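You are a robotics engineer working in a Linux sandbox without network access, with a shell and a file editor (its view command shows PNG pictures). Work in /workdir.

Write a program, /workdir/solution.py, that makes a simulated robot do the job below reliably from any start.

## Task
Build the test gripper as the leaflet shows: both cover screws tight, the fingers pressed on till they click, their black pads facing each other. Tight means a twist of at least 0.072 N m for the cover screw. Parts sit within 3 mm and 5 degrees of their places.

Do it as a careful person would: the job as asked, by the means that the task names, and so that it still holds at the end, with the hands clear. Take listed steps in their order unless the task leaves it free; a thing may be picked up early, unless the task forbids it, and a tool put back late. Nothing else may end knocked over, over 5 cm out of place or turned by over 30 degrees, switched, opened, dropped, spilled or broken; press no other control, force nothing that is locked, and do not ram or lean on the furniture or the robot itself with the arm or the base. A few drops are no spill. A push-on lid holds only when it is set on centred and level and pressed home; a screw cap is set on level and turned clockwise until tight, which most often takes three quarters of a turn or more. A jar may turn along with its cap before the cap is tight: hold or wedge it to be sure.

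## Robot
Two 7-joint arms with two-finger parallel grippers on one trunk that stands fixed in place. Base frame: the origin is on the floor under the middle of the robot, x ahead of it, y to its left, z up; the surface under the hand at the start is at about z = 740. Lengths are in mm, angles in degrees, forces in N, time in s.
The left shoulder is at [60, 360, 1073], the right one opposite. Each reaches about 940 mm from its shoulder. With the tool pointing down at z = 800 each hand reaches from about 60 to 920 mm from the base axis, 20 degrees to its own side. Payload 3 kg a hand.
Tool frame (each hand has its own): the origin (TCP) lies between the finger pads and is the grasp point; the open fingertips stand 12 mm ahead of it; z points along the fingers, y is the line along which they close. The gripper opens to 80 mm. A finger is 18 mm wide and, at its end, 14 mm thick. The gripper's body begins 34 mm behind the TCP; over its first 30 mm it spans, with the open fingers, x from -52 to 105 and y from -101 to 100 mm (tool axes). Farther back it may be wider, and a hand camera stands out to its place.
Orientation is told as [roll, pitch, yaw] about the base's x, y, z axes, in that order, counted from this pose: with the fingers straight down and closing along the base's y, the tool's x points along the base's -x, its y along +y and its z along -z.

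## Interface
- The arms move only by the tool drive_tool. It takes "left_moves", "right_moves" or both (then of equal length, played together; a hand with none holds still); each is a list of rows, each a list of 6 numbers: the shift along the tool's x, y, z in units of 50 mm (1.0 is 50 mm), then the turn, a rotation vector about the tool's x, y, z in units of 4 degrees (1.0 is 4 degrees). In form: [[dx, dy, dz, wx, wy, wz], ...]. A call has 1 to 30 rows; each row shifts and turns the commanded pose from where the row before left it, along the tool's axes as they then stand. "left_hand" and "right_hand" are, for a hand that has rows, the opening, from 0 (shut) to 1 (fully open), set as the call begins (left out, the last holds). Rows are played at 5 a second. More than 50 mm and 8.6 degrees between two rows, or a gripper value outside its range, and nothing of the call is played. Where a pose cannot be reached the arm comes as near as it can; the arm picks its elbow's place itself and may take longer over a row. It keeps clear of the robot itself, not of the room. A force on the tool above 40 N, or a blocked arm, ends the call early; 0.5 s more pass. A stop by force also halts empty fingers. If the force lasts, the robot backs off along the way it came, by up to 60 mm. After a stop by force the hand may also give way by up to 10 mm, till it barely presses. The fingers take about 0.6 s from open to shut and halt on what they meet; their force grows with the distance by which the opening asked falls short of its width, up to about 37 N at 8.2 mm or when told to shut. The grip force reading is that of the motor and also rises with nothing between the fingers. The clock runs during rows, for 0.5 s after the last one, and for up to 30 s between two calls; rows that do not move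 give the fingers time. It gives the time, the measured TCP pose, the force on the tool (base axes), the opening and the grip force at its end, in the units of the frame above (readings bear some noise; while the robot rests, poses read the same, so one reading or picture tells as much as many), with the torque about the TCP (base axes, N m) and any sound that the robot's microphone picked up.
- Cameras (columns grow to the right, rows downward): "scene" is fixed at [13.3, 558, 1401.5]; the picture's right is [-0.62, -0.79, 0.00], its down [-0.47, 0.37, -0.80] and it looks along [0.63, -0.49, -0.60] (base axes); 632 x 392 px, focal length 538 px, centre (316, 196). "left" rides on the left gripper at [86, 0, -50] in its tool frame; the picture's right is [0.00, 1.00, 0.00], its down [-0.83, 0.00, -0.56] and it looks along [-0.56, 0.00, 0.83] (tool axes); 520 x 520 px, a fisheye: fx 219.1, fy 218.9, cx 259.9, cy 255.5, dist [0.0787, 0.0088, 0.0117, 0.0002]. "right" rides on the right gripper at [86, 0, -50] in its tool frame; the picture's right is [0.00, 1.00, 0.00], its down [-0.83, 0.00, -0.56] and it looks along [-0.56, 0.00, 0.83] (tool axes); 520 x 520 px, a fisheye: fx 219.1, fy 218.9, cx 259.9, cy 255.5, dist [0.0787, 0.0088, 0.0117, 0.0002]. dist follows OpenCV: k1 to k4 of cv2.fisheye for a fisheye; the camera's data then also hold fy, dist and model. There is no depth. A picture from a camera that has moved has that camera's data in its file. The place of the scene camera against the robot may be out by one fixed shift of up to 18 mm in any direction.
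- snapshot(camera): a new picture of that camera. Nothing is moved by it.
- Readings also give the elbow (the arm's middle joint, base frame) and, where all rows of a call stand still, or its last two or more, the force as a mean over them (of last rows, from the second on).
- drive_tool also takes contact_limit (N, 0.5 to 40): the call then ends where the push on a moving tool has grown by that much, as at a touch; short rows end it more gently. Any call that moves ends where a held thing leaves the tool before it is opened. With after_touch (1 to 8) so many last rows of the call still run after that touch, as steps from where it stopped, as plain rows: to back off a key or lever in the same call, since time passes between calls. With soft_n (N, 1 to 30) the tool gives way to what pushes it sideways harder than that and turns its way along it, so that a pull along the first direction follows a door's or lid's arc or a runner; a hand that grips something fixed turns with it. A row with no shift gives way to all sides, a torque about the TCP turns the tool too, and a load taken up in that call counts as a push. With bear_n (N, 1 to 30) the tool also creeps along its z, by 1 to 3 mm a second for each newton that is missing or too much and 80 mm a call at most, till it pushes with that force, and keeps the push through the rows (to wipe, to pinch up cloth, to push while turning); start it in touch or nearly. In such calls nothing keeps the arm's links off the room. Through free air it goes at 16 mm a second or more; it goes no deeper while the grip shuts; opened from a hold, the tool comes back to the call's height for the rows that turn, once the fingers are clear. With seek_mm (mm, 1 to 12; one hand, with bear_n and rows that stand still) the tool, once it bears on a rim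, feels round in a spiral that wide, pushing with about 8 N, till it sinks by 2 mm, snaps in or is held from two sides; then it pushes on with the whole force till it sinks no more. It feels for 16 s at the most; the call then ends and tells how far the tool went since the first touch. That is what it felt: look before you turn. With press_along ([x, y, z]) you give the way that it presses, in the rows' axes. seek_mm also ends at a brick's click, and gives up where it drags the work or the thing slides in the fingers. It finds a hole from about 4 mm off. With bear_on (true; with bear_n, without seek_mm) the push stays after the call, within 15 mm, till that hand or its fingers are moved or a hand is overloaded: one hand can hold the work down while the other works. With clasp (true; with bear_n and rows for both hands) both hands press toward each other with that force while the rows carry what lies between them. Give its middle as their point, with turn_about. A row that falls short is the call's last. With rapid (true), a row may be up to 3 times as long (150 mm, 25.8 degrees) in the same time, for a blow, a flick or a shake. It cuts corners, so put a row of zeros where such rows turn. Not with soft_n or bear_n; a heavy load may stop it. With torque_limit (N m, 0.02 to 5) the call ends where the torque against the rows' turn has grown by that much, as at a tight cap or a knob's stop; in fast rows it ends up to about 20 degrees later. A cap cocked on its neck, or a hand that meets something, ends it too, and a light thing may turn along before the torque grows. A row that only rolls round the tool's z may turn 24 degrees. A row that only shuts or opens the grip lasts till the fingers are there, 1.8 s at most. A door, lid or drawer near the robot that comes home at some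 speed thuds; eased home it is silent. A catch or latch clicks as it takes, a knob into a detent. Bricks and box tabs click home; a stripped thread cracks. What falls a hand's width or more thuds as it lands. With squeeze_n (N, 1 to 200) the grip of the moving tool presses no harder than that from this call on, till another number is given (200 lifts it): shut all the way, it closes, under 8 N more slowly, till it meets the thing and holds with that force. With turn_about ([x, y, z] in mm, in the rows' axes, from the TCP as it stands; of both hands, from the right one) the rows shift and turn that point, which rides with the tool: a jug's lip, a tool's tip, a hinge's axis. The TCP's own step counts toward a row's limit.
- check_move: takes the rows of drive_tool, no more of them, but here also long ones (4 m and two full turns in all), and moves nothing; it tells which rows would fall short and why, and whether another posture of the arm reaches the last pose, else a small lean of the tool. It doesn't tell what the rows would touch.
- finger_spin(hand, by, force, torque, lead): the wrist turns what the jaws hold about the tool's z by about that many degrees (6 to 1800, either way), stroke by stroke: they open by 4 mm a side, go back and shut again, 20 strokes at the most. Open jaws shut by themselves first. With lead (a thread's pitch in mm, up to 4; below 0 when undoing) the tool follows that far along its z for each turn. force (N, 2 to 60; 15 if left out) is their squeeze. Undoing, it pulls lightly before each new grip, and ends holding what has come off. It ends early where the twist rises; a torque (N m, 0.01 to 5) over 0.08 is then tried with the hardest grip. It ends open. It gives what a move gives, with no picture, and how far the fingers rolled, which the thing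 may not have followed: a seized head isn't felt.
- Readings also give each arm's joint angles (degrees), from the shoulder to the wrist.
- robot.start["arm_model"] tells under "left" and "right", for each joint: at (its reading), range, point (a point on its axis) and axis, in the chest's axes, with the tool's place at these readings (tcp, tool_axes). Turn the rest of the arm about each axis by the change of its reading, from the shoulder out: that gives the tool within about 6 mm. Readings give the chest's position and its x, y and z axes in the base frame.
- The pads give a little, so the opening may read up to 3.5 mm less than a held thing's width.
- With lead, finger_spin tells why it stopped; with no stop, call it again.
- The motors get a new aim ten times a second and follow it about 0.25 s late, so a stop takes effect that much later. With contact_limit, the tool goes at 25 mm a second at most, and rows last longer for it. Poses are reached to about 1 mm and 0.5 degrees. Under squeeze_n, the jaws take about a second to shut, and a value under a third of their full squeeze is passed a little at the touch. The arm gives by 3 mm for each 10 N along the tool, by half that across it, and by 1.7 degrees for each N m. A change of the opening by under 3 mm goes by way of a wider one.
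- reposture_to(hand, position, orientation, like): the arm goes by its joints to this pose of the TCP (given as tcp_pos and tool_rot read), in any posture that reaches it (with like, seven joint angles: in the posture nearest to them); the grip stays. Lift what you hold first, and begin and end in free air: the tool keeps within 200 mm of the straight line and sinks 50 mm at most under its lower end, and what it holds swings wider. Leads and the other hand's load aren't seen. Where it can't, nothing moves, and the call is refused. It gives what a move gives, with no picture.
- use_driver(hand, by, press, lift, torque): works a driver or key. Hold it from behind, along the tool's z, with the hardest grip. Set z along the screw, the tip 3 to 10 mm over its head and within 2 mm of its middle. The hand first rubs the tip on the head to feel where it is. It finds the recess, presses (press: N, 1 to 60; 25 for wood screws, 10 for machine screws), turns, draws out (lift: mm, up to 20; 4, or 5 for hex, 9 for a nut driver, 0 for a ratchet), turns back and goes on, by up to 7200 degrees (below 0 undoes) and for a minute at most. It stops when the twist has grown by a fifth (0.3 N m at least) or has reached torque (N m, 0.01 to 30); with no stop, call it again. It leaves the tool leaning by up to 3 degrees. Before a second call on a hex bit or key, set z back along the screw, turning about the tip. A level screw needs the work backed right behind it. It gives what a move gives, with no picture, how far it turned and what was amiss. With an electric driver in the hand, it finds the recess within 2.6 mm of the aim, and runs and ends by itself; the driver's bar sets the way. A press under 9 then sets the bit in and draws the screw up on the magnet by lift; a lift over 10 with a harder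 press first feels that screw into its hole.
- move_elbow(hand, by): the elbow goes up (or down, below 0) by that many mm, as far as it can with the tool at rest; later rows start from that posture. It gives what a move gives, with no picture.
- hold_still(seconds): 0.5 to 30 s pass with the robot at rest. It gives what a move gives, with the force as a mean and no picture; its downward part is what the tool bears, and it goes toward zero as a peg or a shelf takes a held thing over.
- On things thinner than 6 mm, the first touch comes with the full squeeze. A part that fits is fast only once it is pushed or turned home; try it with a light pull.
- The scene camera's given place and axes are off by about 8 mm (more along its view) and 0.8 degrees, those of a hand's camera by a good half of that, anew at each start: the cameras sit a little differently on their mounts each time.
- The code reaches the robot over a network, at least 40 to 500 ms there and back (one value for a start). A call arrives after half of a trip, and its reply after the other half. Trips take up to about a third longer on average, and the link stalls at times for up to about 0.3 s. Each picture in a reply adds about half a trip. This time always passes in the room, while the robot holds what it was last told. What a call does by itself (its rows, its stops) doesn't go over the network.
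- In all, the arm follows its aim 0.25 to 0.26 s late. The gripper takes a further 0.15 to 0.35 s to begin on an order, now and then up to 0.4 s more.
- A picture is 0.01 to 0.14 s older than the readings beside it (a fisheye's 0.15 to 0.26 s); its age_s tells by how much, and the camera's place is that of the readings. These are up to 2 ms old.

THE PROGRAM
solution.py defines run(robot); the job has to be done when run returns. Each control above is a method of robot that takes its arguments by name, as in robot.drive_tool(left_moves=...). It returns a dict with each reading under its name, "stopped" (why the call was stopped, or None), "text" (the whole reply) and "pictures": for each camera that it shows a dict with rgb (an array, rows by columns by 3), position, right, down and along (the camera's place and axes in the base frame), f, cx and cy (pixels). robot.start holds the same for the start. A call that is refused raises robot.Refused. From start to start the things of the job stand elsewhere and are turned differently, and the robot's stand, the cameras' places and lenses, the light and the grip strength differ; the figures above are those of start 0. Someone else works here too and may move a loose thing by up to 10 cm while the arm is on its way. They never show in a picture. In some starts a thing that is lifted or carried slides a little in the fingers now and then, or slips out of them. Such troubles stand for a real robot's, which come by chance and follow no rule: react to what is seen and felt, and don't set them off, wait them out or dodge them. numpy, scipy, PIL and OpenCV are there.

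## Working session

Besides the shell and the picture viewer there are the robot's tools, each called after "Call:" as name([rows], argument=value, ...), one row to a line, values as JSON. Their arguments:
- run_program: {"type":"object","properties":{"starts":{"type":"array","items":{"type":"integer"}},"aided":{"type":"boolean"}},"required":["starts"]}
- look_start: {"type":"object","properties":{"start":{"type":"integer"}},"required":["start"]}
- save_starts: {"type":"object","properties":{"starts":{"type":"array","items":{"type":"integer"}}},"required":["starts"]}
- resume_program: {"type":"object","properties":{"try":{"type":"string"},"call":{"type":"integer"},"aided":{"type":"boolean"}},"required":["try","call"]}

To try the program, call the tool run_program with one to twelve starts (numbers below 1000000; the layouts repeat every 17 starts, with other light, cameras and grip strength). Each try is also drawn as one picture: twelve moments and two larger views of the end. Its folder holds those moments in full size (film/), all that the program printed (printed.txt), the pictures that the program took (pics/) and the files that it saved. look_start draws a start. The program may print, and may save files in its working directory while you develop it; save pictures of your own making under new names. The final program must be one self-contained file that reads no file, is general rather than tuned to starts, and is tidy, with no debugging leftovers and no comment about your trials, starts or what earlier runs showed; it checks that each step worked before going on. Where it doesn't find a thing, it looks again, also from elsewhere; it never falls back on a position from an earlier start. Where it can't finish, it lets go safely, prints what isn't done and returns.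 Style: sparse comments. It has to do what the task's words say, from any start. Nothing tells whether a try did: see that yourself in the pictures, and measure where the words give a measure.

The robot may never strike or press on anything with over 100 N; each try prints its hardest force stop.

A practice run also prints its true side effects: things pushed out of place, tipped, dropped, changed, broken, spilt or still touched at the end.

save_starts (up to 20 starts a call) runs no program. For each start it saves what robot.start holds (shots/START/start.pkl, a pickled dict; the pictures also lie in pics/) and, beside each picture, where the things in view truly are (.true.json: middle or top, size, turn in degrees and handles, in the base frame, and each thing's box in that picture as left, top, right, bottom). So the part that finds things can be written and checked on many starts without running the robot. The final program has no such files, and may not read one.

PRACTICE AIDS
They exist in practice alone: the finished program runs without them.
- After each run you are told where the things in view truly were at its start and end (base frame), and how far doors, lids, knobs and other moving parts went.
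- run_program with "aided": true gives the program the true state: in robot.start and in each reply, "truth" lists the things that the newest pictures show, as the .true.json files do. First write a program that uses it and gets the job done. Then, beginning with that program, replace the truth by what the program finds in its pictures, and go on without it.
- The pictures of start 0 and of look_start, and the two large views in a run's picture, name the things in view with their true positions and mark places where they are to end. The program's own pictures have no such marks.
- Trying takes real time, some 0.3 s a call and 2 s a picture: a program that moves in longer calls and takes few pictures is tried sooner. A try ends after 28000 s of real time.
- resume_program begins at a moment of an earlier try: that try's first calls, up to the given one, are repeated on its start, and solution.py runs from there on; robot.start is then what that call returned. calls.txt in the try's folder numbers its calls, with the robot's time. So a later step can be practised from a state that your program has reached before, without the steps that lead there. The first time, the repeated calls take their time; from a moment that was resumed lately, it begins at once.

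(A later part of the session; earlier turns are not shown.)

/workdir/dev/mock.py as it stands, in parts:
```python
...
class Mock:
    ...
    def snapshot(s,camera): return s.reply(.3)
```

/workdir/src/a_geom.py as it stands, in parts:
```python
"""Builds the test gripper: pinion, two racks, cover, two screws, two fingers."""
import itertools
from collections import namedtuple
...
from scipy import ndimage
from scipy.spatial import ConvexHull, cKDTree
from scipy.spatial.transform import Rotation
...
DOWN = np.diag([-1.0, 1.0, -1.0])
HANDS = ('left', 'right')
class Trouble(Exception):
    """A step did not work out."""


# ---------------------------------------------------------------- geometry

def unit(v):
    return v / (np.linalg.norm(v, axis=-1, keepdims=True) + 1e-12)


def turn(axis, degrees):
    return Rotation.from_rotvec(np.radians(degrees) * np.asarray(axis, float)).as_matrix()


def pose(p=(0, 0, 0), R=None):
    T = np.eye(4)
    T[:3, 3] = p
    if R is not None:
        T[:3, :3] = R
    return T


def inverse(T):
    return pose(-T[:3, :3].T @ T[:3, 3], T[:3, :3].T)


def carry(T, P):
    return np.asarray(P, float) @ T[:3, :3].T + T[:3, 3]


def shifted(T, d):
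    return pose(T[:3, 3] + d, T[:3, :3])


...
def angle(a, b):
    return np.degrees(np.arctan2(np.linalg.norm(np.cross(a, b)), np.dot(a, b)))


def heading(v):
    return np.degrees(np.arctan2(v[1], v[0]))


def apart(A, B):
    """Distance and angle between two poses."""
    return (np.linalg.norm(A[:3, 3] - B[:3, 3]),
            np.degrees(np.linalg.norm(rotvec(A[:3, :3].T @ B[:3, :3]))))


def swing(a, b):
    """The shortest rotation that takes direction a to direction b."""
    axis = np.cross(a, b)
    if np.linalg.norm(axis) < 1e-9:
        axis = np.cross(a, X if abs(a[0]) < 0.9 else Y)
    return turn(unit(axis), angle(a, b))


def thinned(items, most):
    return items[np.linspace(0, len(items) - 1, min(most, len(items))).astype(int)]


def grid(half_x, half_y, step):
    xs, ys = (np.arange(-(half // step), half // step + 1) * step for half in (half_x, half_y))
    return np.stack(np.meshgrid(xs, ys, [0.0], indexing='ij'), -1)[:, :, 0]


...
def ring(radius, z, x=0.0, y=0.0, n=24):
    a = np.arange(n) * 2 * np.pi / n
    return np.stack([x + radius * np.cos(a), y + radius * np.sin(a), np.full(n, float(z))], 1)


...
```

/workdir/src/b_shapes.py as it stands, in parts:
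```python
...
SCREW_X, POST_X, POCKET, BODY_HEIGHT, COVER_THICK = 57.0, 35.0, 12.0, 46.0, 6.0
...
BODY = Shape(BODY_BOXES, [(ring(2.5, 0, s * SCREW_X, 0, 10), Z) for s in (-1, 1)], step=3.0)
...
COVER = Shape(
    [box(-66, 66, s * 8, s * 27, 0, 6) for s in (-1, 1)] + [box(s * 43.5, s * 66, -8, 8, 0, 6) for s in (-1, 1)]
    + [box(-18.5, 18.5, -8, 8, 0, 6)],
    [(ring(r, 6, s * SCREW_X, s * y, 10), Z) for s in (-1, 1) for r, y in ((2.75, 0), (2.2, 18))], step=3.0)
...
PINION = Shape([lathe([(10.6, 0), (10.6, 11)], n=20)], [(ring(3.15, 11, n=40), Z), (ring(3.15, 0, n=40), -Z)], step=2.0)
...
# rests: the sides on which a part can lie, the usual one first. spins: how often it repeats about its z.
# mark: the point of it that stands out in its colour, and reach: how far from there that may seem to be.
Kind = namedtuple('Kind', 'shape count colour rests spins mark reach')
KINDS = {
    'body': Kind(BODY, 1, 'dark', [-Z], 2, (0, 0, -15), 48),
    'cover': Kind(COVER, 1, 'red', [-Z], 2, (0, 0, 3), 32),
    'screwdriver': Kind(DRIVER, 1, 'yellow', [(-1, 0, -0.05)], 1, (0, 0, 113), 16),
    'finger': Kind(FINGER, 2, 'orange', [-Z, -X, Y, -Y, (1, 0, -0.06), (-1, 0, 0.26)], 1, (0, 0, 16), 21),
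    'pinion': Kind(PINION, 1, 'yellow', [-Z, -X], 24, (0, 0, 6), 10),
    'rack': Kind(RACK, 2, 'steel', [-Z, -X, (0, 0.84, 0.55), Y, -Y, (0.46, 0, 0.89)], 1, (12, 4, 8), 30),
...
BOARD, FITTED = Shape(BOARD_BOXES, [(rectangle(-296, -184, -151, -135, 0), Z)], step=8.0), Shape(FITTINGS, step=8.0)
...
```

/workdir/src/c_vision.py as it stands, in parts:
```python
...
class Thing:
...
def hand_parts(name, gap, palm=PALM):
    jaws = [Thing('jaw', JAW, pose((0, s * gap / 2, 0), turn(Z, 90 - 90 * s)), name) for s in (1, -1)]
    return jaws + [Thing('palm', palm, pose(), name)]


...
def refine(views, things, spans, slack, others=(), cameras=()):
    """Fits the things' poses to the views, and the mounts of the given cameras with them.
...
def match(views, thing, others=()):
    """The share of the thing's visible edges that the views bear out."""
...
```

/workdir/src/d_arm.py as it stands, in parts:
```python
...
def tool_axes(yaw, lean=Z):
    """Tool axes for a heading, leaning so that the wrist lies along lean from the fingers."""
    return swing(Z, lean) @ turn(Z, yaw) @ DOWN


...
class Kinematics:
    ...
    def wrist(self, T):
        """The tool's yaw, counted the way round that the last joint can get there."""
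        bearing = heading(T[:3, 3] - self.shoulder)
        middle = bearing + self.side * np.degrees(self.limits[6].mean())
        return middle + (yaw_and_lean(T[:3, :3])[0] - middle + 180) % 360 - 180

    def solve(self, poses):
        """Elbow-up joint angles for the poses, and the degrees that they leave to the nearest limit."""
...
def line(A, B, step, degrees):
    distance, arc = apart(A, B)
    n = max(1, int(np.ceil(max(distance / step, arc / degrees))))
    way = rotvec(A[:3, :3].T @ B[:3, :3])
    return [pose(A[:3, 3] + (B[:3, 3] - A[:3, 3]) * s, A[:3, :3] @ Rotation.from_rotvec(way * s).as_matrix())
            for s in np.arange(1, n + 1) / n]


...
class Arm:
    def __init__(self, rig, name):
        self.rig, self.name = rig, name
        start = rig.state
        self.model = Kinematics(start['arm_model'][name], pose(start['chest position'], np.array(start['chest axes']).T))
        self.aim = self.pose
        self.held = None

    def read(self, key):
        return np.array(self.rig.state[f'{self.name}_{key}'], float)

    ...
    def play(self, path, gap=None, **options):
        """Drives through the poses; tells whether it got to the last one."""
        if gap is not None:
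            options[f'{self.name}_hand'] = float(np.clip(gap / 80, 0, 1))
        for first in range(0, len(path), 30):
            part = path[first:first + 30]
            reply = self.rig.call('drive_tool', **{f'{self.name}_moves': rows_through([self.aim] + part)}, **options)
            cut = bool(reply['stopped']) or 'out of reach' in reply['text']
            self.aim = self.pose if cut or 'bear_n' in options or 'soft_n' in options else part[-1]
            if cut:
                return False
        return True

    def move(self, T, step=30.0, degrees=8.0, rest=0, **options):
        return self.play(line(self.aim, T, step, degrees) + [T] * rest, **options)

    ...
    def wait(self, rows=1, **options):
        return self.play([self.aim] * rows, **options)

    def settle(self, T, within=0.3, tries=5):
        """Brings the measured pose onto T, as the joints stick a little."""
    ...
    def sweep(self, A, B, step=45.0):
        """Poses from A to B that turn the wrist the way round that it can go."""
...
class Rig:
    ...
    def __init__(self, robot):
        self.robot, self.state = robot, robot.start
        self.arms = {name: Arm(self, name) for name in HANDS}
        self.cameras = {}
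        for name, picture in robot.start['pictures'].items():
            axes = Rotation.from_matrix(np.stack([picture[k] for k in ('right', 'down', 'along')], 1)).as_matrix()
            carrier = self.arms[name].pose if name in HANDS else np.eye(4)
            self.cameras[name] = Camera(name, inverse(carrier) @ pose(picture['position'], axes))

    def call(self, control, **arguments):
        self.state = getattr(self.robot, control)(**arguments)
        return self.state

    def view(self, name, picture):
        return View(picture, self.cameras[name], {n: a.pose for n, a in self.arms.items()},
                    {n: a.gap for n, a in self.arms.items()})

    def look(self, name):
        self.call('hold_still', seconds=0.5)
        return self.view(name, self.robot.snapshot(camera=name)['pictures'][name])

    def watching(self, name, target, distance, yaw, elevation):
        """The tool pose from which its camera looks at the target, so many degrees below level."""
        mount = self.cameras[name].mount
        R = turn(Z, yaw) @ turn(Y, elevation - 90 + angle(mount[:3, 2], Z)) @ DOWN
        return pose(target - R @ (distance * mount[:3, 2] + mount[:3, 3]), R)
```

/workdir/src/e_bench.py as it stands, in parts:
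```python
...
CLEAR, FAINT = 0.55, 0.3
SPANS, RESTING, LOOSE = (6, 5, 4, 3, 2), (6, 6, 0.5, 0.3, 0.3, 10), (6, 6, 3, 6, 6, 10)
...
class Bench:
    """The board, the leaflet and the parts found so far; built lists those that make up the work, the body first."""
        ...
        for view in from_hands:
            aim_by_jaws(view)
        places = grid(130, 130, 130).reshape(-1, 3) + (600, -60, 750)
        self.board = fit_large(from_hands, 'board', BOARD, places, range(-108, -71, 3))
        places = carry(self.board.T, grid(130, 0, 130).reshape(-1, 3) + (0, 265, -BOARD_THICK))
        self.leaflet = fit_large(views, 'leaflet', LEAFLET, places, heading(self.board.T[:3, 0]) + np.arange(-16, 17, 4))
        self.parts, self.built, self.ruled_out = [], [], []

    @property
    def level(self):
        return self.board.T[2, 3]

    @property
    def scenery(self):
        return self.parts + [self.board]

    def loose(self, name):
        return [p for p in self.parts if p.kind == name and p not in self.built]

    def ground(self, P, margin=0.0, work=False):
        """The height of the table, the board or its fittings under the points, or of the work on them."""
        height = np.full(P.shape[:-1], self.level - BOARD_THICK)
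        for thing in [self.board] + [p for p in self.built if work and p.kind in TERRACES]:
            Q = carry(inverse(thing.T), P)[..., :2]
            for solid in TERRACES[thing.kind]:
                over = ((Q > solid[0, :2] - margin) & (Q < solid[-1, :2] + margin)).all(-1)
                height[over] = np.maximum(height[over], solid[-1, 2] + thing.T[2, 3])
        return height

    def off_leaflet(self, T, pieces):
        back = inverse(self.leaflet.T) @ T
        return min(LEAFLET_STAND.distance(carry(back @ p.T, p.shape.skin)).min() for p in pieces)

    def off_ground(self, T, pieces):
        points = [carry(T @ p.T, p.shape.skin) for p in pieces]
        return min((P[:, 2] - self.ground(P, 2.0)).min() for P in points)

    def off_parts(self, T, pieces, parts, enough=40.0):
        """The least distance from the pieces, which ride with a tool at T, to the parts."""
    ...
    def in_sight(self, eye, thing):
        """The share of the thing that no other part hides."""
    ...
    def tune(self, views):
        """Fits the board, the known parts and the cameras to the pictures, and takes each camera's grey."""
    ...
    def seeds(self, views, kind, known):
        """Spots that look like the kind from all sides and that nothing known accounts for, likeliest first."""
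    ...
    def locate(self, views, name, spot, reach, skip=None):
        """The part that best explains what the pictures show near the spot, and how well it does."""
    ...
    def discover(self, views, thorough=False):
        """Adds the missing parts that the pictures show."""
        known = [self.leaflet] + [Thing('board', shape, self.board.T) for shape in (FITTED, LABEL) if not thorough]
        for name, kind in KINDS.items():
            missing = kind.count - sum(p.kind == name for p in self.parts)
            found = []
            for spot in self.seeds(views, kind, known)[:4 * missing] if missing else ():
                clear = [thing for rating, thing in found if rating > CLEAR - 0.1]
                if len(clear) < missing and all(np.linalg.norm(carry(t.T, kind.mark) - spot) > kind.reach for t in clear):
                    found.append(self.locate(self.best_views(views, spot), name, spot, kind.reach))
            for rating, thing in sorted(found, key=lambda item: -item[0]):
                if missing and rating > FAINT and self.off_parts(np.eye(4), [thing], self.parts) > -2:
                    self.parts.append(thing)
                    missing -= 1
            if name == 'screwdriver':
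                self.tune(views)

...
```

```bash
cd /workdir && python3 - <<'E'
def sub(path, old, new, n=1):
    s=open(path).read(); assert old in s,(path,old); open(path,'w').write(s.replace(old,new) if n==0 else s.replace(old,new,n))
A='src/d_arm.py'
sub(A,"""        self.aim = self.pose
        self.held = None
""","""        self.aim = self.pose
        self.held, self.taken_from = None, None
""")
sub(A,"""    @property
    def force(self):
        return self.read('wrist_force')
""","""    @property
    def load(self):
        \"\"\"Where the thing is that it holds.\"\"\"
        return self.pose @ self.held.T

    def bringing(self, T):
        \"\"\"The tool pose that puts the held thing at T.\"\"\"
        return T @ inverse(self.held.T)
""")
sub(A,"""            cut = bool(reply['stopped']) or 'out of reach' in reply['text']
            self.aim = self.pose if cut or 'bear_n' in options or 'soft_n' in options else part[-1]
            if cut:
                return False
""","""            distance, arc = apart(self.pose, part[-1])
            astray = distance > 3 or arc > 1.5
            self.aim = self.pose if astray or reply['stopped'] else part[-1]
            if reply['stopped'] or astray and 'out of reach' in reply['text']:
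                return False
""")
sub(A,"""        self.robot, self.state = robot, robot.start
""","""        self.robot, self.state, self.snaps = robot, robot.start, 0
""")
sub(A,"""        self.state = getattr(self.robot, control)(**arguments)
        return self.state
""","""        try:
            self.state = getattr(self.robot, control)(**arguments)
        except self.robot.Refused as refusal:
            raise Trouble(f'{control} was refused: {refusal}') from refusal
        self.snaps += any(line.startswith('heard') and 'snap' in line for line in self.state['text'].splitlines())
        return self.state
""")
sub(A,"""    def look(self, name):
        self.call('hold_still', seconds=0.5)
        return self.view(name, self.robot.snapshot(camera=name)['pictures'][name])
""","""    def look(self, *names):
        self.call('hold_still', seconds=0.5)
        return [self.view(name, self.robot.snapshot(camera=name)['pictures'][name]) for name in names]
""")
E
cat > src/f_crew.py <<'E'


# ---------------------------------------------------------------- getting about and looking

# Each survey: where along and across the board the cameras aim, their heading, elevations and height.
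SURVEYS = [((270, 90), (-70, 130), 0, (64, 56), 200), ((290, 170, 55), (-170, 210), 0, (80, 70), 165),
           ((290, 170, 55), (-90, 130), 70, (58, 66), 150), ((330, 200, 65), (-170, 0, 200), -60, (70, 60), 160)]


class Crew(Rig):
    """The two arms at the bench: one works while the other stands aside."""

    def __init__(self, robot):
        super().__init__(robot)
        self.bench = Bench([self.view(name, picture) for name, picture in robot.start['pictures'].items()])

    def pieces(self, arm):
        return hand_parts(arm.name, 80) + ([arm.held] if arm.held else [])

    def raised(self, arm, T, extra=0.0):
        """T, or as far above it as brings the hand and its load over everything on the bench."""
        tops = [self.bench.level + 66] + [carry(p.T, p.shape.corners)[:, 2].max() for p in self.bench.parts]
        lowest = min(carry(T @ p.T, p.shape.corners)[:, 2].min() for p in self.pieces(arm))
        return shifted(T, Z * max(0, max(tops) + 14 + extra - lowest))

    def route(self, arm, B):
        """A way to B: the rise, and the rest."""
        bench, pieces, step = self.bench, self.pieces(arm), 30.0 if arm.held else 48.0
        for extra in (0, 40, 80, 130, 190):
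            A1, B1 = self.raised(arm, arm.aim, extra), self.raised(arm, B, extra)
            stops = [A1] + [self.raised(arm, T) for T in arm.sweep(A1, B1, step)]
            allowed = min(15, bench.off_leaflet(A1, pieces) - 1, bench.off_leaflet(B1, pieces) - 1)
            if all(bench.off_leaflet(T, pieces) > allowed for T in stops):
                rise = line(arm.aim, A1, step, 8.4) if A1[2, 3] > arm.aim[2, 3] + 1 else []
                across = [T for P, Q in zip(stops, stops[1:]) for T in line(P, Q, 48.0, 8.4)]
                return rise, across + [B1] + line(B1, B, 25.0, 8.4)
        raise Trouble('there is no free way past the leaflet')

    def travel(self, arm, T, gap=None):
        rise, rest = self.route(arm, T)
        if not (arm.play(rise) and arm.play(rest, gap)):
            raise Trouble(f'the {arm.name} arm did not get there: {self.state["stopped"] or "out of reach"}')

    def park(self, arm):
        home = pose((400, 450 * np.sign(arm.model.shoulder[1]), self.bench.level + 290), DOWN)
        if apart(arm.aim, home)[0] > 20:
            self.travel(arm, home, None if arm.held else 80)

    def untangle(self, arm):
        """Parks the arm, with its elbow up again."""
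        self.park(arm)
        angles = np.degrees(arm.model.solve([arm.pose])[0][0])
        if np.abs(arm.read('joint angles') - angles).max() > 40:
            self.call('reposture_to', hand=arm.name, position=arm.read('tcp_pos').tolist(),
                      orientation=arm.read('tool_rot').tolist(), like=angles.tolist())
            arm.aim = arm.pose

    def take_turn(self, name):
        for other in self.arms.values():
            if other.name != name:
                self.park(other)
        return self.arms[name]

    def nearer(self, point):
        """The arm that stands best for the point, with the other one out of its way."""
        return self.take_turn(min(HANDS, key=lambda n: np.linalg.norm(point - self.arms[n].model.shoulder)
                                  + 0.1 * np.linalg.norm(point - self.arms[n].aim[:3, 3])))

    def free(self, arm, poses, margin=15.0):
        """Those of the poses, in their order, at which the open hand can stand."""
        bench, pieces = self.bench, self.pieces(arm)
        for T, spare in zip(poses, arm.model.solve(poses)[1]):
            if spare > 6 and min(bench.off_leaflet(T, pieces), bench.off_ground(T, pieces),
                                 bench.off_parts(T, pieces, bench.parts)) > margin:
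                yield T

    def watch(self, arm, thing, count=2, distance=175.0):
        """Pictures of the thing from several sides."""
        target, mount = thing.middle, self.cameras[arm.name].mount
        poses = [self.watching(arm.name, target, distance + back, yaw, elevation)
                 for yaw in range(-180, 180, 30) for elevation, back in ((56, 0), (42, 30), (70, 0), (56, 70), (30, 100))]
        eyes = np.array([(T @ mount)[:3, 3] for T in poses])
        merit = np.array([2 * self.bench.in_sight(eye, thing) - angle(T[:3, 2], -Z) / 150
                          - np.linalg.norm(eye - target) / 250 for T, eye in zip(poses, eyes)])
        views, fresh = [], np.full(len(poses), 1.0)
        for _ in range(count):
            turning = np.array([abs(arm.model.wrist(T) - arm.model.wrist(arm.aim)) for T in poses])
            order = np.argsort(turning / 500 - merit - fresh)
            T = next(self.free(arm, [poses[k] for k in order]), None)
            if T is None:
                raise Trouble(f'the {arm.name} camera cannot get near the {thing.kind}')
            self.travel(arm, T, 80)
            views += self.look(arm.name)
            fresh = np.minimum(fresh, [angle(eye - target, views[-1].pose[:3, 3] - target) / 70 for eye in eyes])
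        return views

    def survey(self, alongs, acrosses, yaw, elevations, height):
        """Pictures of the whole board and the table round it."""
        views = []
        for name in sorted(HANDS, key=lambda n: -abs(self.arms[n].aim[1, 3]), reverse=True):
            arm = self.take_turn(name)
            side = -np.sign(arm.model.shoulder[1])
            for row, across in enumerate(acrosses):
                for along in alongs[::(-1) ** row]:
                    spot = carry(self.bench.board.T, (side * along, across, 0))
                    toward = unit((arm.model.shoulder - spot) * (1, 1, 0))
                    poses = [self.watching(name, spot + toward * back, height / np.sin(np.radians(e)), side * yaw, e)
                             for back in range(0, 260, 20) for e in elevations]
                    for T in itertools.islice(self.free(arm, poses, 25), 1):
                        self.travel(arm, T, 80)
                        views += self.look(name)
        return views
E
sed -i 's/sorted(HANDS, key=lambda n: -abs(self.arms\[n\].aim\[1, 3\]), reverse=True)/sorted(HANDS, key=lambda n: abs(self.arms[n].aim[1, 3]))/' src/f_crew.py
cat > src/g_grips.py <<'E'


# ---------------------------------------------------------------- choosing a grip

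# Where a part can be held: the point between the pads, how near the fingertips that lies, the part's width there,
# the headings that the jaws can take about its z, and how much the hold is to be avoided.
Hold = namedtuple('Hold', 'point depth width headings price')
SQUARE, CROSSWISE, ROUND = (0, 180), (90, 270), range(0, 360, 15)
HOLDS = {
    'body': [Hold((x, 0, -12), 0, 54, SQUARE, abs(x) / 6) for x in (0, -12, 12)],
    'cover': [Hold((x, 0, 3), 10, 54, SQUARE, abs(x) / 6) for x in (0, -20, 20)],
    'screwdriver': [Hold((0, 0, 140), 0, 32, SQUARE, 0)],
    'finger': [Hold((3, 0, 42), 3, 19, SQUARE, 0), Hold((0, 0, 17), 5, 22.4, SQUARE, 5),
               Hold((0, 0, 17), 5, 19, CROSSWISE, 7)],
    'pinion': [Hold((0, 0, 5.5), 8.5, 21, ROUND, 0)],
    'rack': [Hold((0, 0, 26), 4, 14, SQUARE, 0), Hold((0, 0, 26), 4, 10, CROSSWISE, 4),
             Hold((0, 0, 5.5), 8.5, 42, SQUARE, 9), Hold((28, 15.5, 5.5), 8.5, 11, SQUARE, 9)],
    'screw': [Hold((0, 0, 16), 8.5, 9, ROUND, 0)],
}

# T is the tool's pose in the part's frame.
Grip = namedtuple('Grip', 'T width price')
Plan = namedtuple('Plan', 'price arm grip opening goal')


@functools.cache
def grips_of(name):
    return [Grip(pose(hold.point, turn(Z, yaw) @ turn(Y, pitch) @ DOWN) @ pose((aside, 0, -max(hold.depth, depth))),
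                 hold.width, hold.price + price)
            for hold in HOLDS[name] for yaw in hold.headings for pitch in range(-180, 180, 10)
            for aside, depth, price in ((0, 0, 0), (-4.5, 5, 2), (4.5, 5, 2), (-6, 9.3, 4), (6, 9.3, 4))]


def twins(name, T):
    """The poses in which a part at T would look and work the same."""
    spins = KINDS[name].spins
    flips = [pose(), pose((0, 0, 11), turn(Y, 180))] if name == 'pinion' else [pose()]
    return [T @ flip @ pose(R=turn(Z, 360 * k / spins)) for flip in flips for k in range(spins)]


def leaning(upward):
    return np.degrees(np.arccos(np.clip(-upward, -1, 1)))


def crowding(bench, T, gap, parts):
    """The price of having the hand at T, so wide open; endless where it would touch something."""
    pieces = hand_parts(None, gap)
    if bench.off_ground(T, pieces[:2]) < 1.6 or bench.off_ground(T, pieces[2:]) < 5:
        return np.inf
    room = min(bench.off_parts(T, pieces[:2], parts, 10), bench.off_parts(T, pieces[2:], parts, 12) - 2,
               bench.off_leaflet(T, pieces) - 10)
    return (10 - room) / 2 if room > 1 else np.inf


def approach(bench, part, grip):
    """The price of taking the part by the grip, and how wide to open for it."""
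    T, others = part.T @ grip.T, [p for p in bench.parts if p is not part]
    jaws_and_palm = hand_parts(None, grip.width + 1)
    if bench.off_parts(T, jaws_and_palm[:2], [part], 1) < 0 or bench.off_parts(T, jaws_and_palm[2:], [part], 4) < 3:
        return np.inf, None
    return min((crowding(bench, T, gap, others) + price, gap)
               for gap, price in ((min(grip.width + 16, 80), 0), (grip.width + 6, 2)))


def choose(bench, arms, part, goals, steepest, grips=None):
    """The best plan for taking the part to one of the goals, which come with their prices; None if there is none."""
    grips, others = grips or grips_of(part.kind), [p for p in bench.parts if p is not part]
    ends, fingers = np.array([T for _, T in goals]), np.array([grip.T[:3, 2] for grip in grips])
    start_lean, end_lean = leaning(fingers @ part.T[2, :3]), leaning(fingers @ ends[:, 2, :3].T)
    prices = (np.array([grip.price for grip in grips]) + start_lean / 12)[:, None] + end_lean / 8 + [p for p, _ in goals]
    prices[(start_lean > 55)[:, None] | (end_lean > steepest)] = np.inf
    best, workable, known = Plan(np.inf, *[None] * 4), 0, {}
    for k in np.argsort(prices.min(1))[:700]:
        if prices[k].min() >= best.price or best.arm and workable > 30:
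            break
        grip, start = grips[k], part.T @ grips[k].T
        taking, opening = approach(bench, part, grip)
        options = [j for j in np.argsort(prices[k])[:150] if prices[k, j] + taking < best.price]
        workable += bool(options)
        for arm in arms if options else ():
            spare = arm.model.solve([start, shifted(start, 90 * Z)] + list(ends[options] @ grip.T))[1]
            for j, least in zip(options, np.minimum(spare[2:], spare[:2].min())):
                end = ends[j] @ grip.T
                price = (prices[k, j] + taking + max(0, 25 - least) / 4 + apart(arm.aim, start)[0] / 400
                         + abs(arm.model.wrist(start) - arm.model.wrist(end)) / 300)
                if least > 3 and price < best.price:
                    key = (*end[:3].round(2).flat, grip.width)
                    if key not in known:
                        known[key] = crowding(bench, end, grip.width + 8, others)
                    if price + known[key] < best.price:
                        best = Plan(price + known[key], arm, grip, opening, ends[j])
    return best if best.arm else None


def clearings(bench, part, half, wanted):
    """Spots on the board with room for a footprint of that half size, and their prices, best first."""
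    taken = [carry(p.T, p.shape.skin) for p in bench.parts if p is not part] + [carry(bench.board.T, FITTED.skin)]
    for other in bench.loose('cover') + bench.loose('screwdriver'):
        if other is not part:
            across = np.linspace(-1, 1, 9)[:, None] * unit(other.T[:3, 1] * (1, 1, 0))
            taken.append(carry(other.T, HOLDS[other.kind][0].point) + 75 * across)
    points = np.vstack([thinned(P, 150) for P in taken])[:, :2]
    cells = carry(bench.board.T, grid(300 - half[1], 150 - half[0], 14).reshape(-1, 3))
    room = np.array([np.linalg.norm(np.maximum(np.abs(points - cell[:2]) - half, 0), axis=1).min() for cell in cells])
    prices = 150 / (np.minimum(room, 90) + 1) + (np.linalg.norm(cells[:, :2] - wanted, axis=1) / 70) ** 2 / 2
    spots = []
    for k in np.argsort(prices):
        if room[k] > 8 and len(spots) < 3 and all(np.linalg.norm(cells[k] - spot) > 45 for _, spot in spots):
            spots.append((prices[k], cells[k]))
    return spots


def standing(shape, spot, R):
    """The pose in which a shape, so turned, just touches the ground at the spot."""
    return pose(spot - (R @ shape.middle) * (1, 1, 0) - (shape.corners @ R[2]).min() * Z, R)
E
sed -i 's/^import itertools$/import functools\nimport itertools/; s/from scipy.spatial import ConvexHull, cKDTree/from scipy.spatial import ConvexHull/' src/a_geom.py
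cat > src/h_hands.py <<'E'


# ---------------------------------------------------------------- finding, picking up and setting down

WORKPLACE = np.array([540.0, 0.0])
FLAT, IN_HAND = (4, 4, 0.05, 0.05, 0.05, 4), (0.7, 0.4, 2.5, 1, 4, 1)


class Handler(Crew):
    def __init__(self, robot):
        super().__init__(robot)
        self.lost_near = None
        views = self.survey(*SURVEYS[0])
        self.bench.tune(views)
        self.bench.discover(views)

    @property
    def scenery(self):
        return self.bench.scenery + [arm.held for arm in self.arms.values() if arm.held]

    def find(self, name):
        """The loose part of the kind that lies nearest to the work, measured from close by."""
        bench = self.bench
        centre = bench.built[0].middle if bench.built else bench.board.middle
        surveys = iter(SURVEYS[1:] + SURVEYS[:1])
        for _ in range(16):
            if self.lost_near is not None:
                self.look_round(name)
            elif bench.loose(name):
                part = min(bench.loose(name), key=lambda p: np.linalg.norm(p.middle - centre))
                if self.examine(part):
                    return part
            elif plan := next(surveys, None):
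                bench.discover(self.survey(*plan), thorough=True)
        raise Trouble(f'the {name} cannot be found')

    def examine(self, part):
        bench, kind = self.bench, KINDS[part.kind]
        count, distance = (3, 140.0) if part.kind == 'screw' else (2, 160.0 + 0.4 * kind.shape.radius)
        views = self.watch(self.nearer(part.middle), part, count, distance)
        rating, seen = bench.locate(views, part.kind, carry(part.T, kind.mark), 10, part)
        if rating > kind.sure:
            part.T = seen.T
            return True
        bench.parts.remove(part)
        bench.ruled_out.append(part)
        bench.discover(views)
        return False

    def look_round(self, name):
        """Looks for a part that has got away."""
        bench, spot, self.lost_near = self.bench, self.lost_near, None
        spot[2] = bench.ground(spot[None], work=True)[0]
        bench.ruled_out.clear()
        views = self.watch(self.nearer(spot), Thing(name, PINION, pose(spot + 5 * Z)), 3, 210.0)
        if bench.built and bench.built[0].shape.distance(carry(inverse(bench.built[0].T), spot)) < 40:
            self.track(views)
            rating, seen = bench.locate(views, name, spot, 35)
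            if rating > KINDS[name].sure + 0.05:
                bench.parts.append(seen)
        bench.discover(views, thorough=True)

    def track(self, views):
        """Follows the work as it shifts on the board."""
        built = self.bench.built
        anchor = next((p for p in built if p.kind == 'cover'), built[0])
        seen = Thing(anchor.kind, anchor.shape, anchor.T)
        others = [p for p in self.scenery if p is not anchor]
        refine(views, [seen], SPANS, FLAT, others)
        if match(views, seen, others) < 0.35:
            raise Mislaid('the work is not where it was')
        self.bench.move_work(seen.T @ inverse(anchor.T))

    def find_work(self):
        bench, built, parts = self.bench, self.bench.built, self.bench.parts
        body = built[0]
        views = self.watch(self.nearer(body.middle), body, 3, 270.0)
        bench.built, bench.parts = [], [p for p in parts if p not in built]
        rating, seen = bench.locate(views, 'body', body.middle, 120)
        bench.built, bench.parts = built, parts
        if rating > FAINT:
            bench.move_work(min(twins('body', seen.T), key=lambda T: apart(T, body.T)[1]) @ inverse(body.T))

    def pick(self, part, plan):
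        arm, grip = self.take_turn(plan.arm.name), plan.grip
        self.travel(arm, part.T @ grip.T @ pose((0, 0, -32)), plan.opening)
        views, seen = self.look(arm.name), Thing(part.kind, part.shape, part.T)
        others = [p for p in self.scenery if p is not part]
        refine(views, [seen], SPANS, (3, 3, 0.05, 0.2, 0.2, 3), others)
        shift = apart(seen.T @ grip.T, part.T @ grip.T)[0]
        if shift > 3 or match(views, seen, others) < 0.5 * KINDS[part.kind].sure:
            raise Trouble(f'the {part.kind} is not where it was')
        T = part.T @ grip.T
        if not arm.move(T @ pose((0, 0, -3)), step=5.0, contact_limit=8):
            raise Trouble(f'something is in the way of taking the {part.kind}')
        arm.settle(T @ pose((0, 0, -3)))
        arm.move(T, step=1.5)
        arm.settle(T, within=0.4, tries=2)
        self.grasp(arm, part.kind, part.T, grip)
        self.bench.parts.remove(part)
        arm.shift(20 * Z, step=5.0)
        return arm

    def grasp(self, arm, name, T, grip):
        """Shuts the hand, which stands at the grip, on the part at T."""
        off = (inverse(arm.pose) @ T @ grip.T)[:3, 3]
        arm.wait(3, gap=0)
        if not -4 < arm.gap - grip.width < 2.5:
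            raise Trouble(f'the {name} is not between the fingers as it should be')
        arm.held = Thing(name, KINDS[name].shape, pose(off * (1, 0, 1)) @ inverse(grip.T), arm.name)
        arm.taken_from = T

    def check_hold(self, arm, views):
        """Sees how the part sits in the fingers now."""
        held = arm.held
        if arm.gap < 3:
            raise Trouble(f'the {held.kind} has slipped out')
        others, down = [p for p in self.scenery if p is not held], -arm.pose[2, :3]
        best = (-1.0, held.T)
        for slide, pitch in sorted(itertools.product((0, 4, 8), (0, -8, 8, -18, 18)), key=lambda c: c[0] + abs(c[1]) / 3):
            seen = Thing(held.kind, held.shape, pose(slide * down, turn(Y, pitch)) @ held.T, arm.name)
            refine(views, [seen], SPANS[1:], IN_HAND, others)
            rating = match(views, seen, others) - 0.03 * bool(slide or pitch)
            if rating > best[0]:
                best = (rating, seen.T)
            if not (slide or pitch) and rating > CLEAR:
                break
        held.T = best[1]

    def let_go(self, arm):
        part = Thing(arm.held.kind, arm.held.shape, arm.load)
        self.bench.parts.append(part)
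        arm.held = None
        self.withdraw(arm, min(arm.gap + 10, 80))
        return part

    def withdraw(self, arm, gap, distance=35.0):
        arm.wait(2, gap=gap)
        arm.move(arm.aim @ pose((0, 0, -distance)), step=10.0)

    def set_down(self, arm, goal):
        self.travel(arm, arm.bringing(shifted(goal, 25 * Z)))
        self.check_hold(arm, self.look(arm.name))
        arm.move(arm.bringing(shifted(goal, 5 * Z)), step=5.0, degrees=3.0, contact_limit=9)
        arm.move(arm.bringing(shifted(goal, -0.7 * Z)), step=1.5, contact_limit=6)
        if arm.gap < 3:
            raise Trouble(f'the {arm.held.kind} has slipped out')
        return self.let_go(arm)

    def bring(self, part, goals):
        plan = choose(self.bench, self.arms.values(), part, goals, 75)
        if plan is None:
            raise Trouble(f'there is no way to take hold of the {part.kind}')
        return self.set_down(self.pick(part, plan), plan.goal)

    def rearrange(self, part):
        """Sets the part on a free spot: upright if it can be, else as it lies."""
        tips = {'finger': 9, 'pinion': 22, 'rack': 12}.get(part.kind)
        attitudes = [(12.0, part.T[:3, :3])]
        if tips:
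            attitudes += [(0.0, np.eye(3))] + [(4.0, turn(axis, s * tips)) for axis in (X, Y) for s in (-1, 1)]
        if part.kind == 'pinion':
            attitudes += [(price, R @ turn(Y, 180)) for price, R in attitudes[1:]]
        spots = clearings(self.bench, part, np.full(2, min(part.shape.radius, 70) + 10), WORKPLACE)
        self.bring(part, [(price + extra, standing(part.shape, spot, turn(Z, yaw) @ R))
                          for price, spot in spots for extra, R in attitudes for yaw in range(0, 360, 45)])

    def recover(self):
        """Empties the hands: what they still hold goes back where it was."""
        for arm in sorted(self.arms.values(), key=lambda a: bool(a.held)):
            arm.aim = arm.pose
            if arm.held and arm.gap > 3:
                self.set_down(arm, arm.taken_from)
            elif arm.held:
                self.lost_near, arm.held = arm.pose[:3, 3], None
            else:
                self.withdraw(arm, min(arm.gap + 10, 80), 20.0)
            self.untangle(arm)
E
cat > src/i_build.py <<'E'


# ---------------------------------------------------------------- the job

# Each part's places in the body's frame, and the heights above them at which it is lined up on the way in.
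HALVES = [pose(R=turn(Z, yaw)) for yaw in (0, 180)]
PLACES = {'pinion': [pose((0, 0, -POCKET))], 'rack': [half @ pose((-POST_X, 0, -POCKET)) for half in HALVES],
          'cover': [pose()], 'screw': [half @ pose((SCREW_X, 0, -3)) for half in HALVES],
          'finger': [half @ pose((-POST_X, 0, 7)) for half in HALVES]}
STAGES = {'pinion': (15,), 'rack': (15,), 'cover': (26, 8), 'screw': (12,), 'finger': (19,)}
FEELERS = np.vstack([np.zeros((2, 3)), 0.9 * np.array([X, -X, Y, -Y]), ring(1.7, 0, n=6)])
SCREW_HOME, SCREW_LENGTH, TIGHT = -8.0, 18.0, 0.2

# The screwdriver is picked up from the side by the right hand, and worked from behind by the left.
DRIVER_GRIPS = {'right': Grip(pose((0, 0, 140), turn(Y, 90) @ turn(Z, 180) @ DOWN), 32, 0),
                'left': Grip(pose((0, 0, 174), DOWN), 33, 0)}


class Builder(Handler):
    def __init__(self, robot):
        super().__init__(robot)
        self.tight, self.driver_home = [], None

    @property
    def body(self):
        return self.bench.built[0]

    def fitted(self, name):
        return [p for p in self.bench.built if p.kind == name]

    def insist(self, step, *arguments):
        for tries_left in range(7, -1, -1):
            try:
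                return step(*arguments)
            except Trouble as trouble:
                if not tries_left:
                    raise
                print(f'{trouble}; trying again')
                self.clear_up(isinstance(trouble, Mislaid))

    def clear_up(self, mislaid=False):
        for _ in range(3):
            try:
                self.recover()
                if mislaid:
                    self.find_work()
                return
            except Trouble as trouble:
                print(trouble)

    def set_up(self):
        """Stands the body where both hands have room, and sets both cameras by it."""
        bench, body = self.bench, self.find('body')
        goals = [(price + yaw / 40, T) for yaw, half in ((0, (66, 42)), (90, (42, 66)))
                 for price, spot in clearings(bench, body, np.array(half), WORKPLACE)
                 for T in twins('body', standing(BODY, spot, turn(Z, yaw)))]
        body = self.bring(body, goals)
        views = []
        for name in sorted(HANDS, key=lambda n: apart(self.arms[n].aim, body.T)[0]):
            views += self.watch(self.take_turn(name), body, 4, 160.0)
        refine(views, [body], SPANS, LOOSE, bench.scenery)
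        if match(views, body, bench.scenery) < 0.45 or angle(body.T[:3, 2], Z) > 2:
            raise Trouble('the body does not stand as it should')
        bench.tune(views)
        body.T = pose(body.T[:3, 3], turn(Z, heading(body.T[:3, 0])))
        bench.board.T[2, 3] = body.T[2, 3] - BODY_HEIGHT
        bench.built.append(body)

    def open_places(self, name):
        """The places for the kind that are still empty; a finger's follows its rack."""
        back = inverse(self.body.T)
        places = PLACES[name]
        if name == 'finger':
            places = [back @ rack.T @ pose((0, 0, POCKET + 7)) for rack in self.fitted('rack')]
        return [T for T in places if all(apart(back @ p.T, T)[0] > 15 for p in self.fitted(name))]

    def misfit(self, part, place):
        """How far the part is from the place, in the place's axes, and by what angle."""
        off = min((inverse(self.body.T @ place) @ T for T in twins(part.kind, part.T)), key=lambda T: apart(T, pose())[1])
        return off[:3, 3], angle(off[:3, 2], Z) if KINDS[part.kind].spins > 2 else apart(off, pose())[1]

    def seated(self, part):
        for place in self.open_places(part.kind):
            off, arc = self.misfit(part, place)
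            limits = {'rack': (12, 1.5, 1.5), 'finger': (6, 1.5, 1.5), 'screw': (2, 2, 2.5)}.get(part.kind, 1.5)
            if (np.abs(off) < limits).all() and arc < (12 if part.kind == 'screw' else 4):
                return True
        return False

    def mount(self, name):
        for _ in range(4):
            part = self.find(name)
            if self.seated(part):
                return self.accept(part)
            goals = [(0.0, T) for place in self.open_places(name) for T in twins(name, self.body.T @ place)]
            plan = choose(self.bench, self.arms.values(), part, goals, 85 if name == 'screw' else 32)
            if plan and (plan.grip.price < 7 or name == 'screw'):
                break
            self.rearrange(part)
        else:
            raise Trouble(f'the {name} cannot be brought to its place')
        place = inverse(self.body.T) @ plan.goal
        arm = self.pick(part, plan)
        self.insert(arm, place)
        part = self.let_go(arm)
        part.T = self.body.T @ place
        self.confirm(arm, part)

    def insert(self, arm, place):
        name, stages = arm.held.kind, STAGES[arm.held.kind]

        def tool(height, aside=np.zeros(3)):
            return arm.bringing(self.body.T @ shifted(place, aside + height * Z))

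        self.travel(arm, tool(stages[0] + 14))
        for aside in FEELERS:
            views = self.look(arm.name)
            self.check_hold(arm, views)
            self.track(views)
            snaps = self.snaps
            for height in stages:
                if not arm.move(tool(height, aside), step=3.0, degrees=2.0, contact_limit=6):
                    break
                arm.settle(tool(height, aside))
            else:
                arm.move(tool(-1.0, aside), step=1.5, contact_limit=6)
            short = (inverse(self.body.T) @ arm.load)[2, 3] - place[2, 3]
            if arm.gap < 3:
                raise Trouble(f'the {name} has slipped out')
            if short < 3 and (name != 'finger' or self.press_home(arm, snaps)):
                return
            arm.shift((stages[0] + 2 - short) * Z, step=3.0)
        raise Trouble(f'the {name} does not go in')

    def press_home(self, arm, snaps):
        for force in (8, 14, 22):
            if self.snaps == snaps:
                arm.shift(-(2 + force / 3) * Z, step=0.8, contact_limit=force)
        return self.snaps > snaps

    def confirm(self, arm, part):
        views = self.watch(arm, part, 2, 150.0 + 0.4 * part.shape.radius)
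        self.track(views)
        refine(views, [part], SPANS, (3, 3, 3, 4, 4, 4), self.scenery)
        if match(views, part, self.scenery) < KINDS[part.kind].sure or not self.seated(part):
            self.bench.parts.remove(part)
            self.lost_near = part.middle
            raise Trouble(f'the {part.kind} does not sit in its place')
        self.accept(part)

    def accept(self, part):
        place = min(PLACES[part.kind], key=lambda T: apart(self.body.T @ T, part.T)[0] + apart(self.body.T @ T, part.T)[1] / 99)
        slide = self.misfit(part, place)[0] * (part.kind in ('rack', 'finger'), 0, 0)
        part.T = self.body.T @ place @ pose(slide)
        self.bench.built.append(part)

    def centre(self, name):
        """Slides the racks, by their posts or by the fingers on them, to their places."""
        for _ in range(4):
            parts = self.fitted(name)
            views = self.watch(self.nearer(self.body.middle), Thing('work', COVER, shifted(self.body.T, 10 * Z)), 3, 190.0)
            self.track(views)
            for part in parts:
                place = min(PLACES[name], key=lambda T: apart(self.body.T @ T, part.T)[1])
                refine(views, [part], SPANS, (4, 4, 0.3, 0.3, 0.3, 0.3), self.scenery)
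                part.T = self.body.T @ place @ pose(self.misfit(part, place)[0] * X)
            places = [self.body.T @ min(PLACES[name], key=lambda T: apart(self.body.T @ T, p.T)[1]) for p in parts]
            astray = [(p, T) for p, T in zip(parts, places) if apart(p.T, T)[0] > 1.3]
            if not astray:
                return
            for part, goal in astray:
                self.slide(part, goal)
        raise Trouble(f'a {name} does not stay in its place')

    def slide(self, part, goal):
        plan = choose(self.bench, self.arms.values(), part, [(0.0, goal)], 15)
        if plan is None:
            raise Trouble(f'there is no way to take hold of the {part.kind}')
        arm, T = self.take_turn(plan.arm.name), part.T @ plan.grip.T
        self.travel(arm, T @ pose((0, 0, -35)), plan.opening)
        if not arm.move(T, step=4.0, contact_limit=8):
            raise Trouble(f'something is in the way of taking the {part.kind}')
        arm.settle(T)
        arm.wait(3, gap=0)
        arm.move(goal @ plan.grip.T, step=1.0, contact_limit=6)
        arm.settle(goal @ plan.grip.T, tries=2)
        part.T = goal
        self.withdraw(arm, plan.opening)

    def pass_driver(self, giver, taker):
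        """Hands the screwdriver over, upright and away from the work."""
        self.park(taker)
        station = pose((520, np.clip(self.body.T[1, 3] - 170, -230, -60), self.bench.level + 95), turn(Z, -90))
        grip, back = DRIVER_GRIPS[taker.name], pose((0, 0, -75))
        self.travel(giver, giver.bringing(station))
        self.travel(taker, station @ grip.T @ back, 80)
        self.check_hold(giver, self.look(*HANDS))
        giver.settle(giver.bringing(station))
        self.check_hold(giver, self.look(*HANDS))
        T = giver.load
        T = pose(T[:3, 3], swing(Z, T[:3, 2]) @ station[:3, :3])
        if not taker.move(T @ grip.T, step=8.0, degrees=2.0, gap=52, contact_limit=8):
            raise Trouble('the hands met on the way to the screwdriver')
        taker.settle(T @ grip.T)
        self.grasp(taker, 'screwdriver', T, grip)
        giver.held, taker.taken_from = None, giver.taken_from
        self.withdraw(giver, 60, 75.0)
        self.park(giver)

    def tighten(self):
        left, right = self.arms['left'], self.arms['right']
        for _ in range(2):
            driver = self.find('screwdriver')
            self.driver_home = driver.T if self.driver_home is None else self.driver_home
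            upright = pose((520, -150, self.bench.level + 95), turn(Z, -90))
            plan = choose(self.bench, [right], driver, [(0.0, upright)], 95, [DRIVER_GRIPS['right']])
            if plan:
                break
            self.bring(driver, [(0.0, self.driver_home)])
        else:
            raise Trouble('there is no way to take hold of the screwdriver')
        self.pick(driver, plan)
        right.taken_from = self.driver_home
        self.pass_driver(right, left)
        for screw in self.fitted('screw'):
            if screw not in self.tight:
                self.drive(screw)
                self.tight.append(screw)
        self.pass_driver(left, right)
        self.set_down(right, self.driver_home)

    def drive(self, screw):
        left, right = self.arms['left'], self.arms['right']

        def over(height):
            R = tool_axes(0)
            return pose(carry(screw.T, (SCREW_LENGTH + height) * Z) - R @ left.held.T[:3, 3], R)

        target = self.body.T[:3, 3] + 50 * Z
        posts = [self.watching('right', target, distance, yaw, elevation)
                 for distance in (380, 420) for yaw in (85, 70, 100) for elevation in (25, 35)]
        for _ in range(12):
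            self.travel(right, next(self.free(right, posts), posts[0]), 80)
            self.travel(left, over(25))
            views = self.look(*HANDS)
            self.check_hold(left, views)
            self.track(views)
            refine(views, [screw], SPANS, (0.05, 0.05, 3, 0.05, 0.05, 0.05), self.scenery)
            left.move(over(6), step=4.0, contact_limit=6)
            left.settle(over(6))
            reply = self.call('use_driver', hand='left', by=3000, press=8, lift=4, torque=TIGHT)
            left.aim = left.pose
            left.shift(20 * Z, step=5.0)
            if 'twist has grown' in reply['text']:
                self.travel(left, over(25))
                views = self.look(*HANDS)
                self.track(views)
                refine(views, [screw], SPANS, (0.05, 0.05, 3, 0.05, 0.05, 0.05), self.scenery)
                if (inverse(self.body.T) @ screw.T)[2, 3] < SCREW_HOME + 1:
                    return
        raise Trouble('a screw does not get tight')

    def put_driver_back(self):
        driver = self.find('screwdriver')
        if apart(driver.T, self.driver_home)[0] > 25 or angle(driver.T[:3, 2], self.driver_home[:3, 2]) > 12:
            self.bring(driver, [(0.0, self.driver_home)])
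            raise Trouble('the screwdriver was not in its place')

    def steps(self):
        return [('stand the body ready', self.set_up), ('put the pinion in', self.mount, 'pinion'),
                ('put the first rack in', self.mount, 'rack'), ('put the second rack in', self.mount, 'rack'),
                ('line the racks up', self.centre, 'rack'), ('put the cover on', self.mount, 'cover'),
                ('put the first screw in', self.mount, 'screw'), ('put the second screw in', self.mount, 'screw'),
                ('tighten the screws', self.tighten), ('put the screwdriver back', self.put_driver_back),
                ('line the racks up', self.centre, 'rack'),
                ('press the first finger on', self.mount, 'finger'), ('press the second finger on', self.mount, 'finger'),
                ('line the fingers up', self.centre, 'finger')]


def run(robot):
    builder = Builder(robot)
    steps = builder.steps()
    try:
        while steps:
            builder.insist(*steps[0][1:])
            steps.pop(0)
        print('The gripper is built.')
    except Trouble as trouble:
        print(f'Gave up: {trouble}. Not done: {", ".join(step[0] for step in steps)}.')
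    builder.clear_up()
E
python3 - <<'E'
def sub(path, old, new, n=1):
    s=open(path).read(); assert old in s,(path,old); open(path,'w').write(s.replace(old,new) if n==0 else s.replace(old,new,n))
sub('/workdir/src/a_geom.py','''    """A step did not work out."""
''','''    """A step did not work out."""


class Mislaid(Trouble):
    """The work has been moved."""
''')
S='/workdir/src/b_shapes.py'
sub(S,"""may seem to be.
Kind = namedtuple('Kind', 'shape count colour rests spins mark reach')""","""may seem to be.
# sure: how well close pictures must bear it out.
Kind = namedtuple('Kind', 'shape count colour rests spins mark reach sure')""")
for a,b in ((", 48),",", 48, 0.45),"),(", 32),",", 32, 0.45),"),(", 16),\n    'finger'",", 16, 0.28),\n    'finger'"),(", 21),",", 21, 0.42),"),(", 10),\n    'rack'",", 10, 0.45),\n    'rack'"),(", 30),",", 30, 0.42),"),(", 9),",", 9, 0.33),")): sub(S,a,b)
B='/workdir/src/e_bench.py'
sub(B,'''    def ground(self''','''    def move_work(self, change):
        for part in self.built:
            part.T = change @ part.T

    def ground(self''')
sub(B,"""            for spot in self.seeds(views, kind, known)[:4 * missing] if missing else ():
""","""            spots = [spot for spot in (self.seeds(views, kind, known) if missing else ())
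                     if all(p.kind != name or np.linalg.norm((p.middle - spot)[:2]) > 10 for p in self.ruled_out)]
            for spot in spots[:4 * missing]:
""")
E
grep -n "KINDS = " -A9 src/b_shapes.py; python3 --version
```

```text
51:KINDS = {
52-    'body': Kind(BODY, 1, 'dark', [-Z], 2, (0, 0, -15), 48, 0.45),
53-    'cover': Kind(COVER, 1, 'red', [-Z], 2, (0, 0, 3), 32),
54-    'screwdriver': Kind(DRIVER, 1, 'yellow', [(-1, 0, -0.05)], 1, (0, 0, 113), 16, 0.28),
55-    'finger': Kind(FINGER, 2, 'orange', [-Z, -X, Y, -Y, (1, 0, -0.06), (-1, 0, 0.26)], 1, (0, 0, 16), 21, 0.42),
56-    'pinion': Kind(PINION, 1, 'yellow', [-Z, -X], 24, (0, 0, 6), 10, 0.45),
57-    'rack': Kind(RACK, 2, 'steel', [-Z, -X, (0, 0.84, 0.55), Y, -Y, (0.46, 0, 0.89)], 1, (12, 4, 8), 30, 0.42),
58-    'screw': Kind(SCREW, 2, 'steel', [-Z, (-1, 0, -0.15), Z], 24, (0, 0, 11), 9, 0.33),
59-}
60-
Python 3.13.15
```

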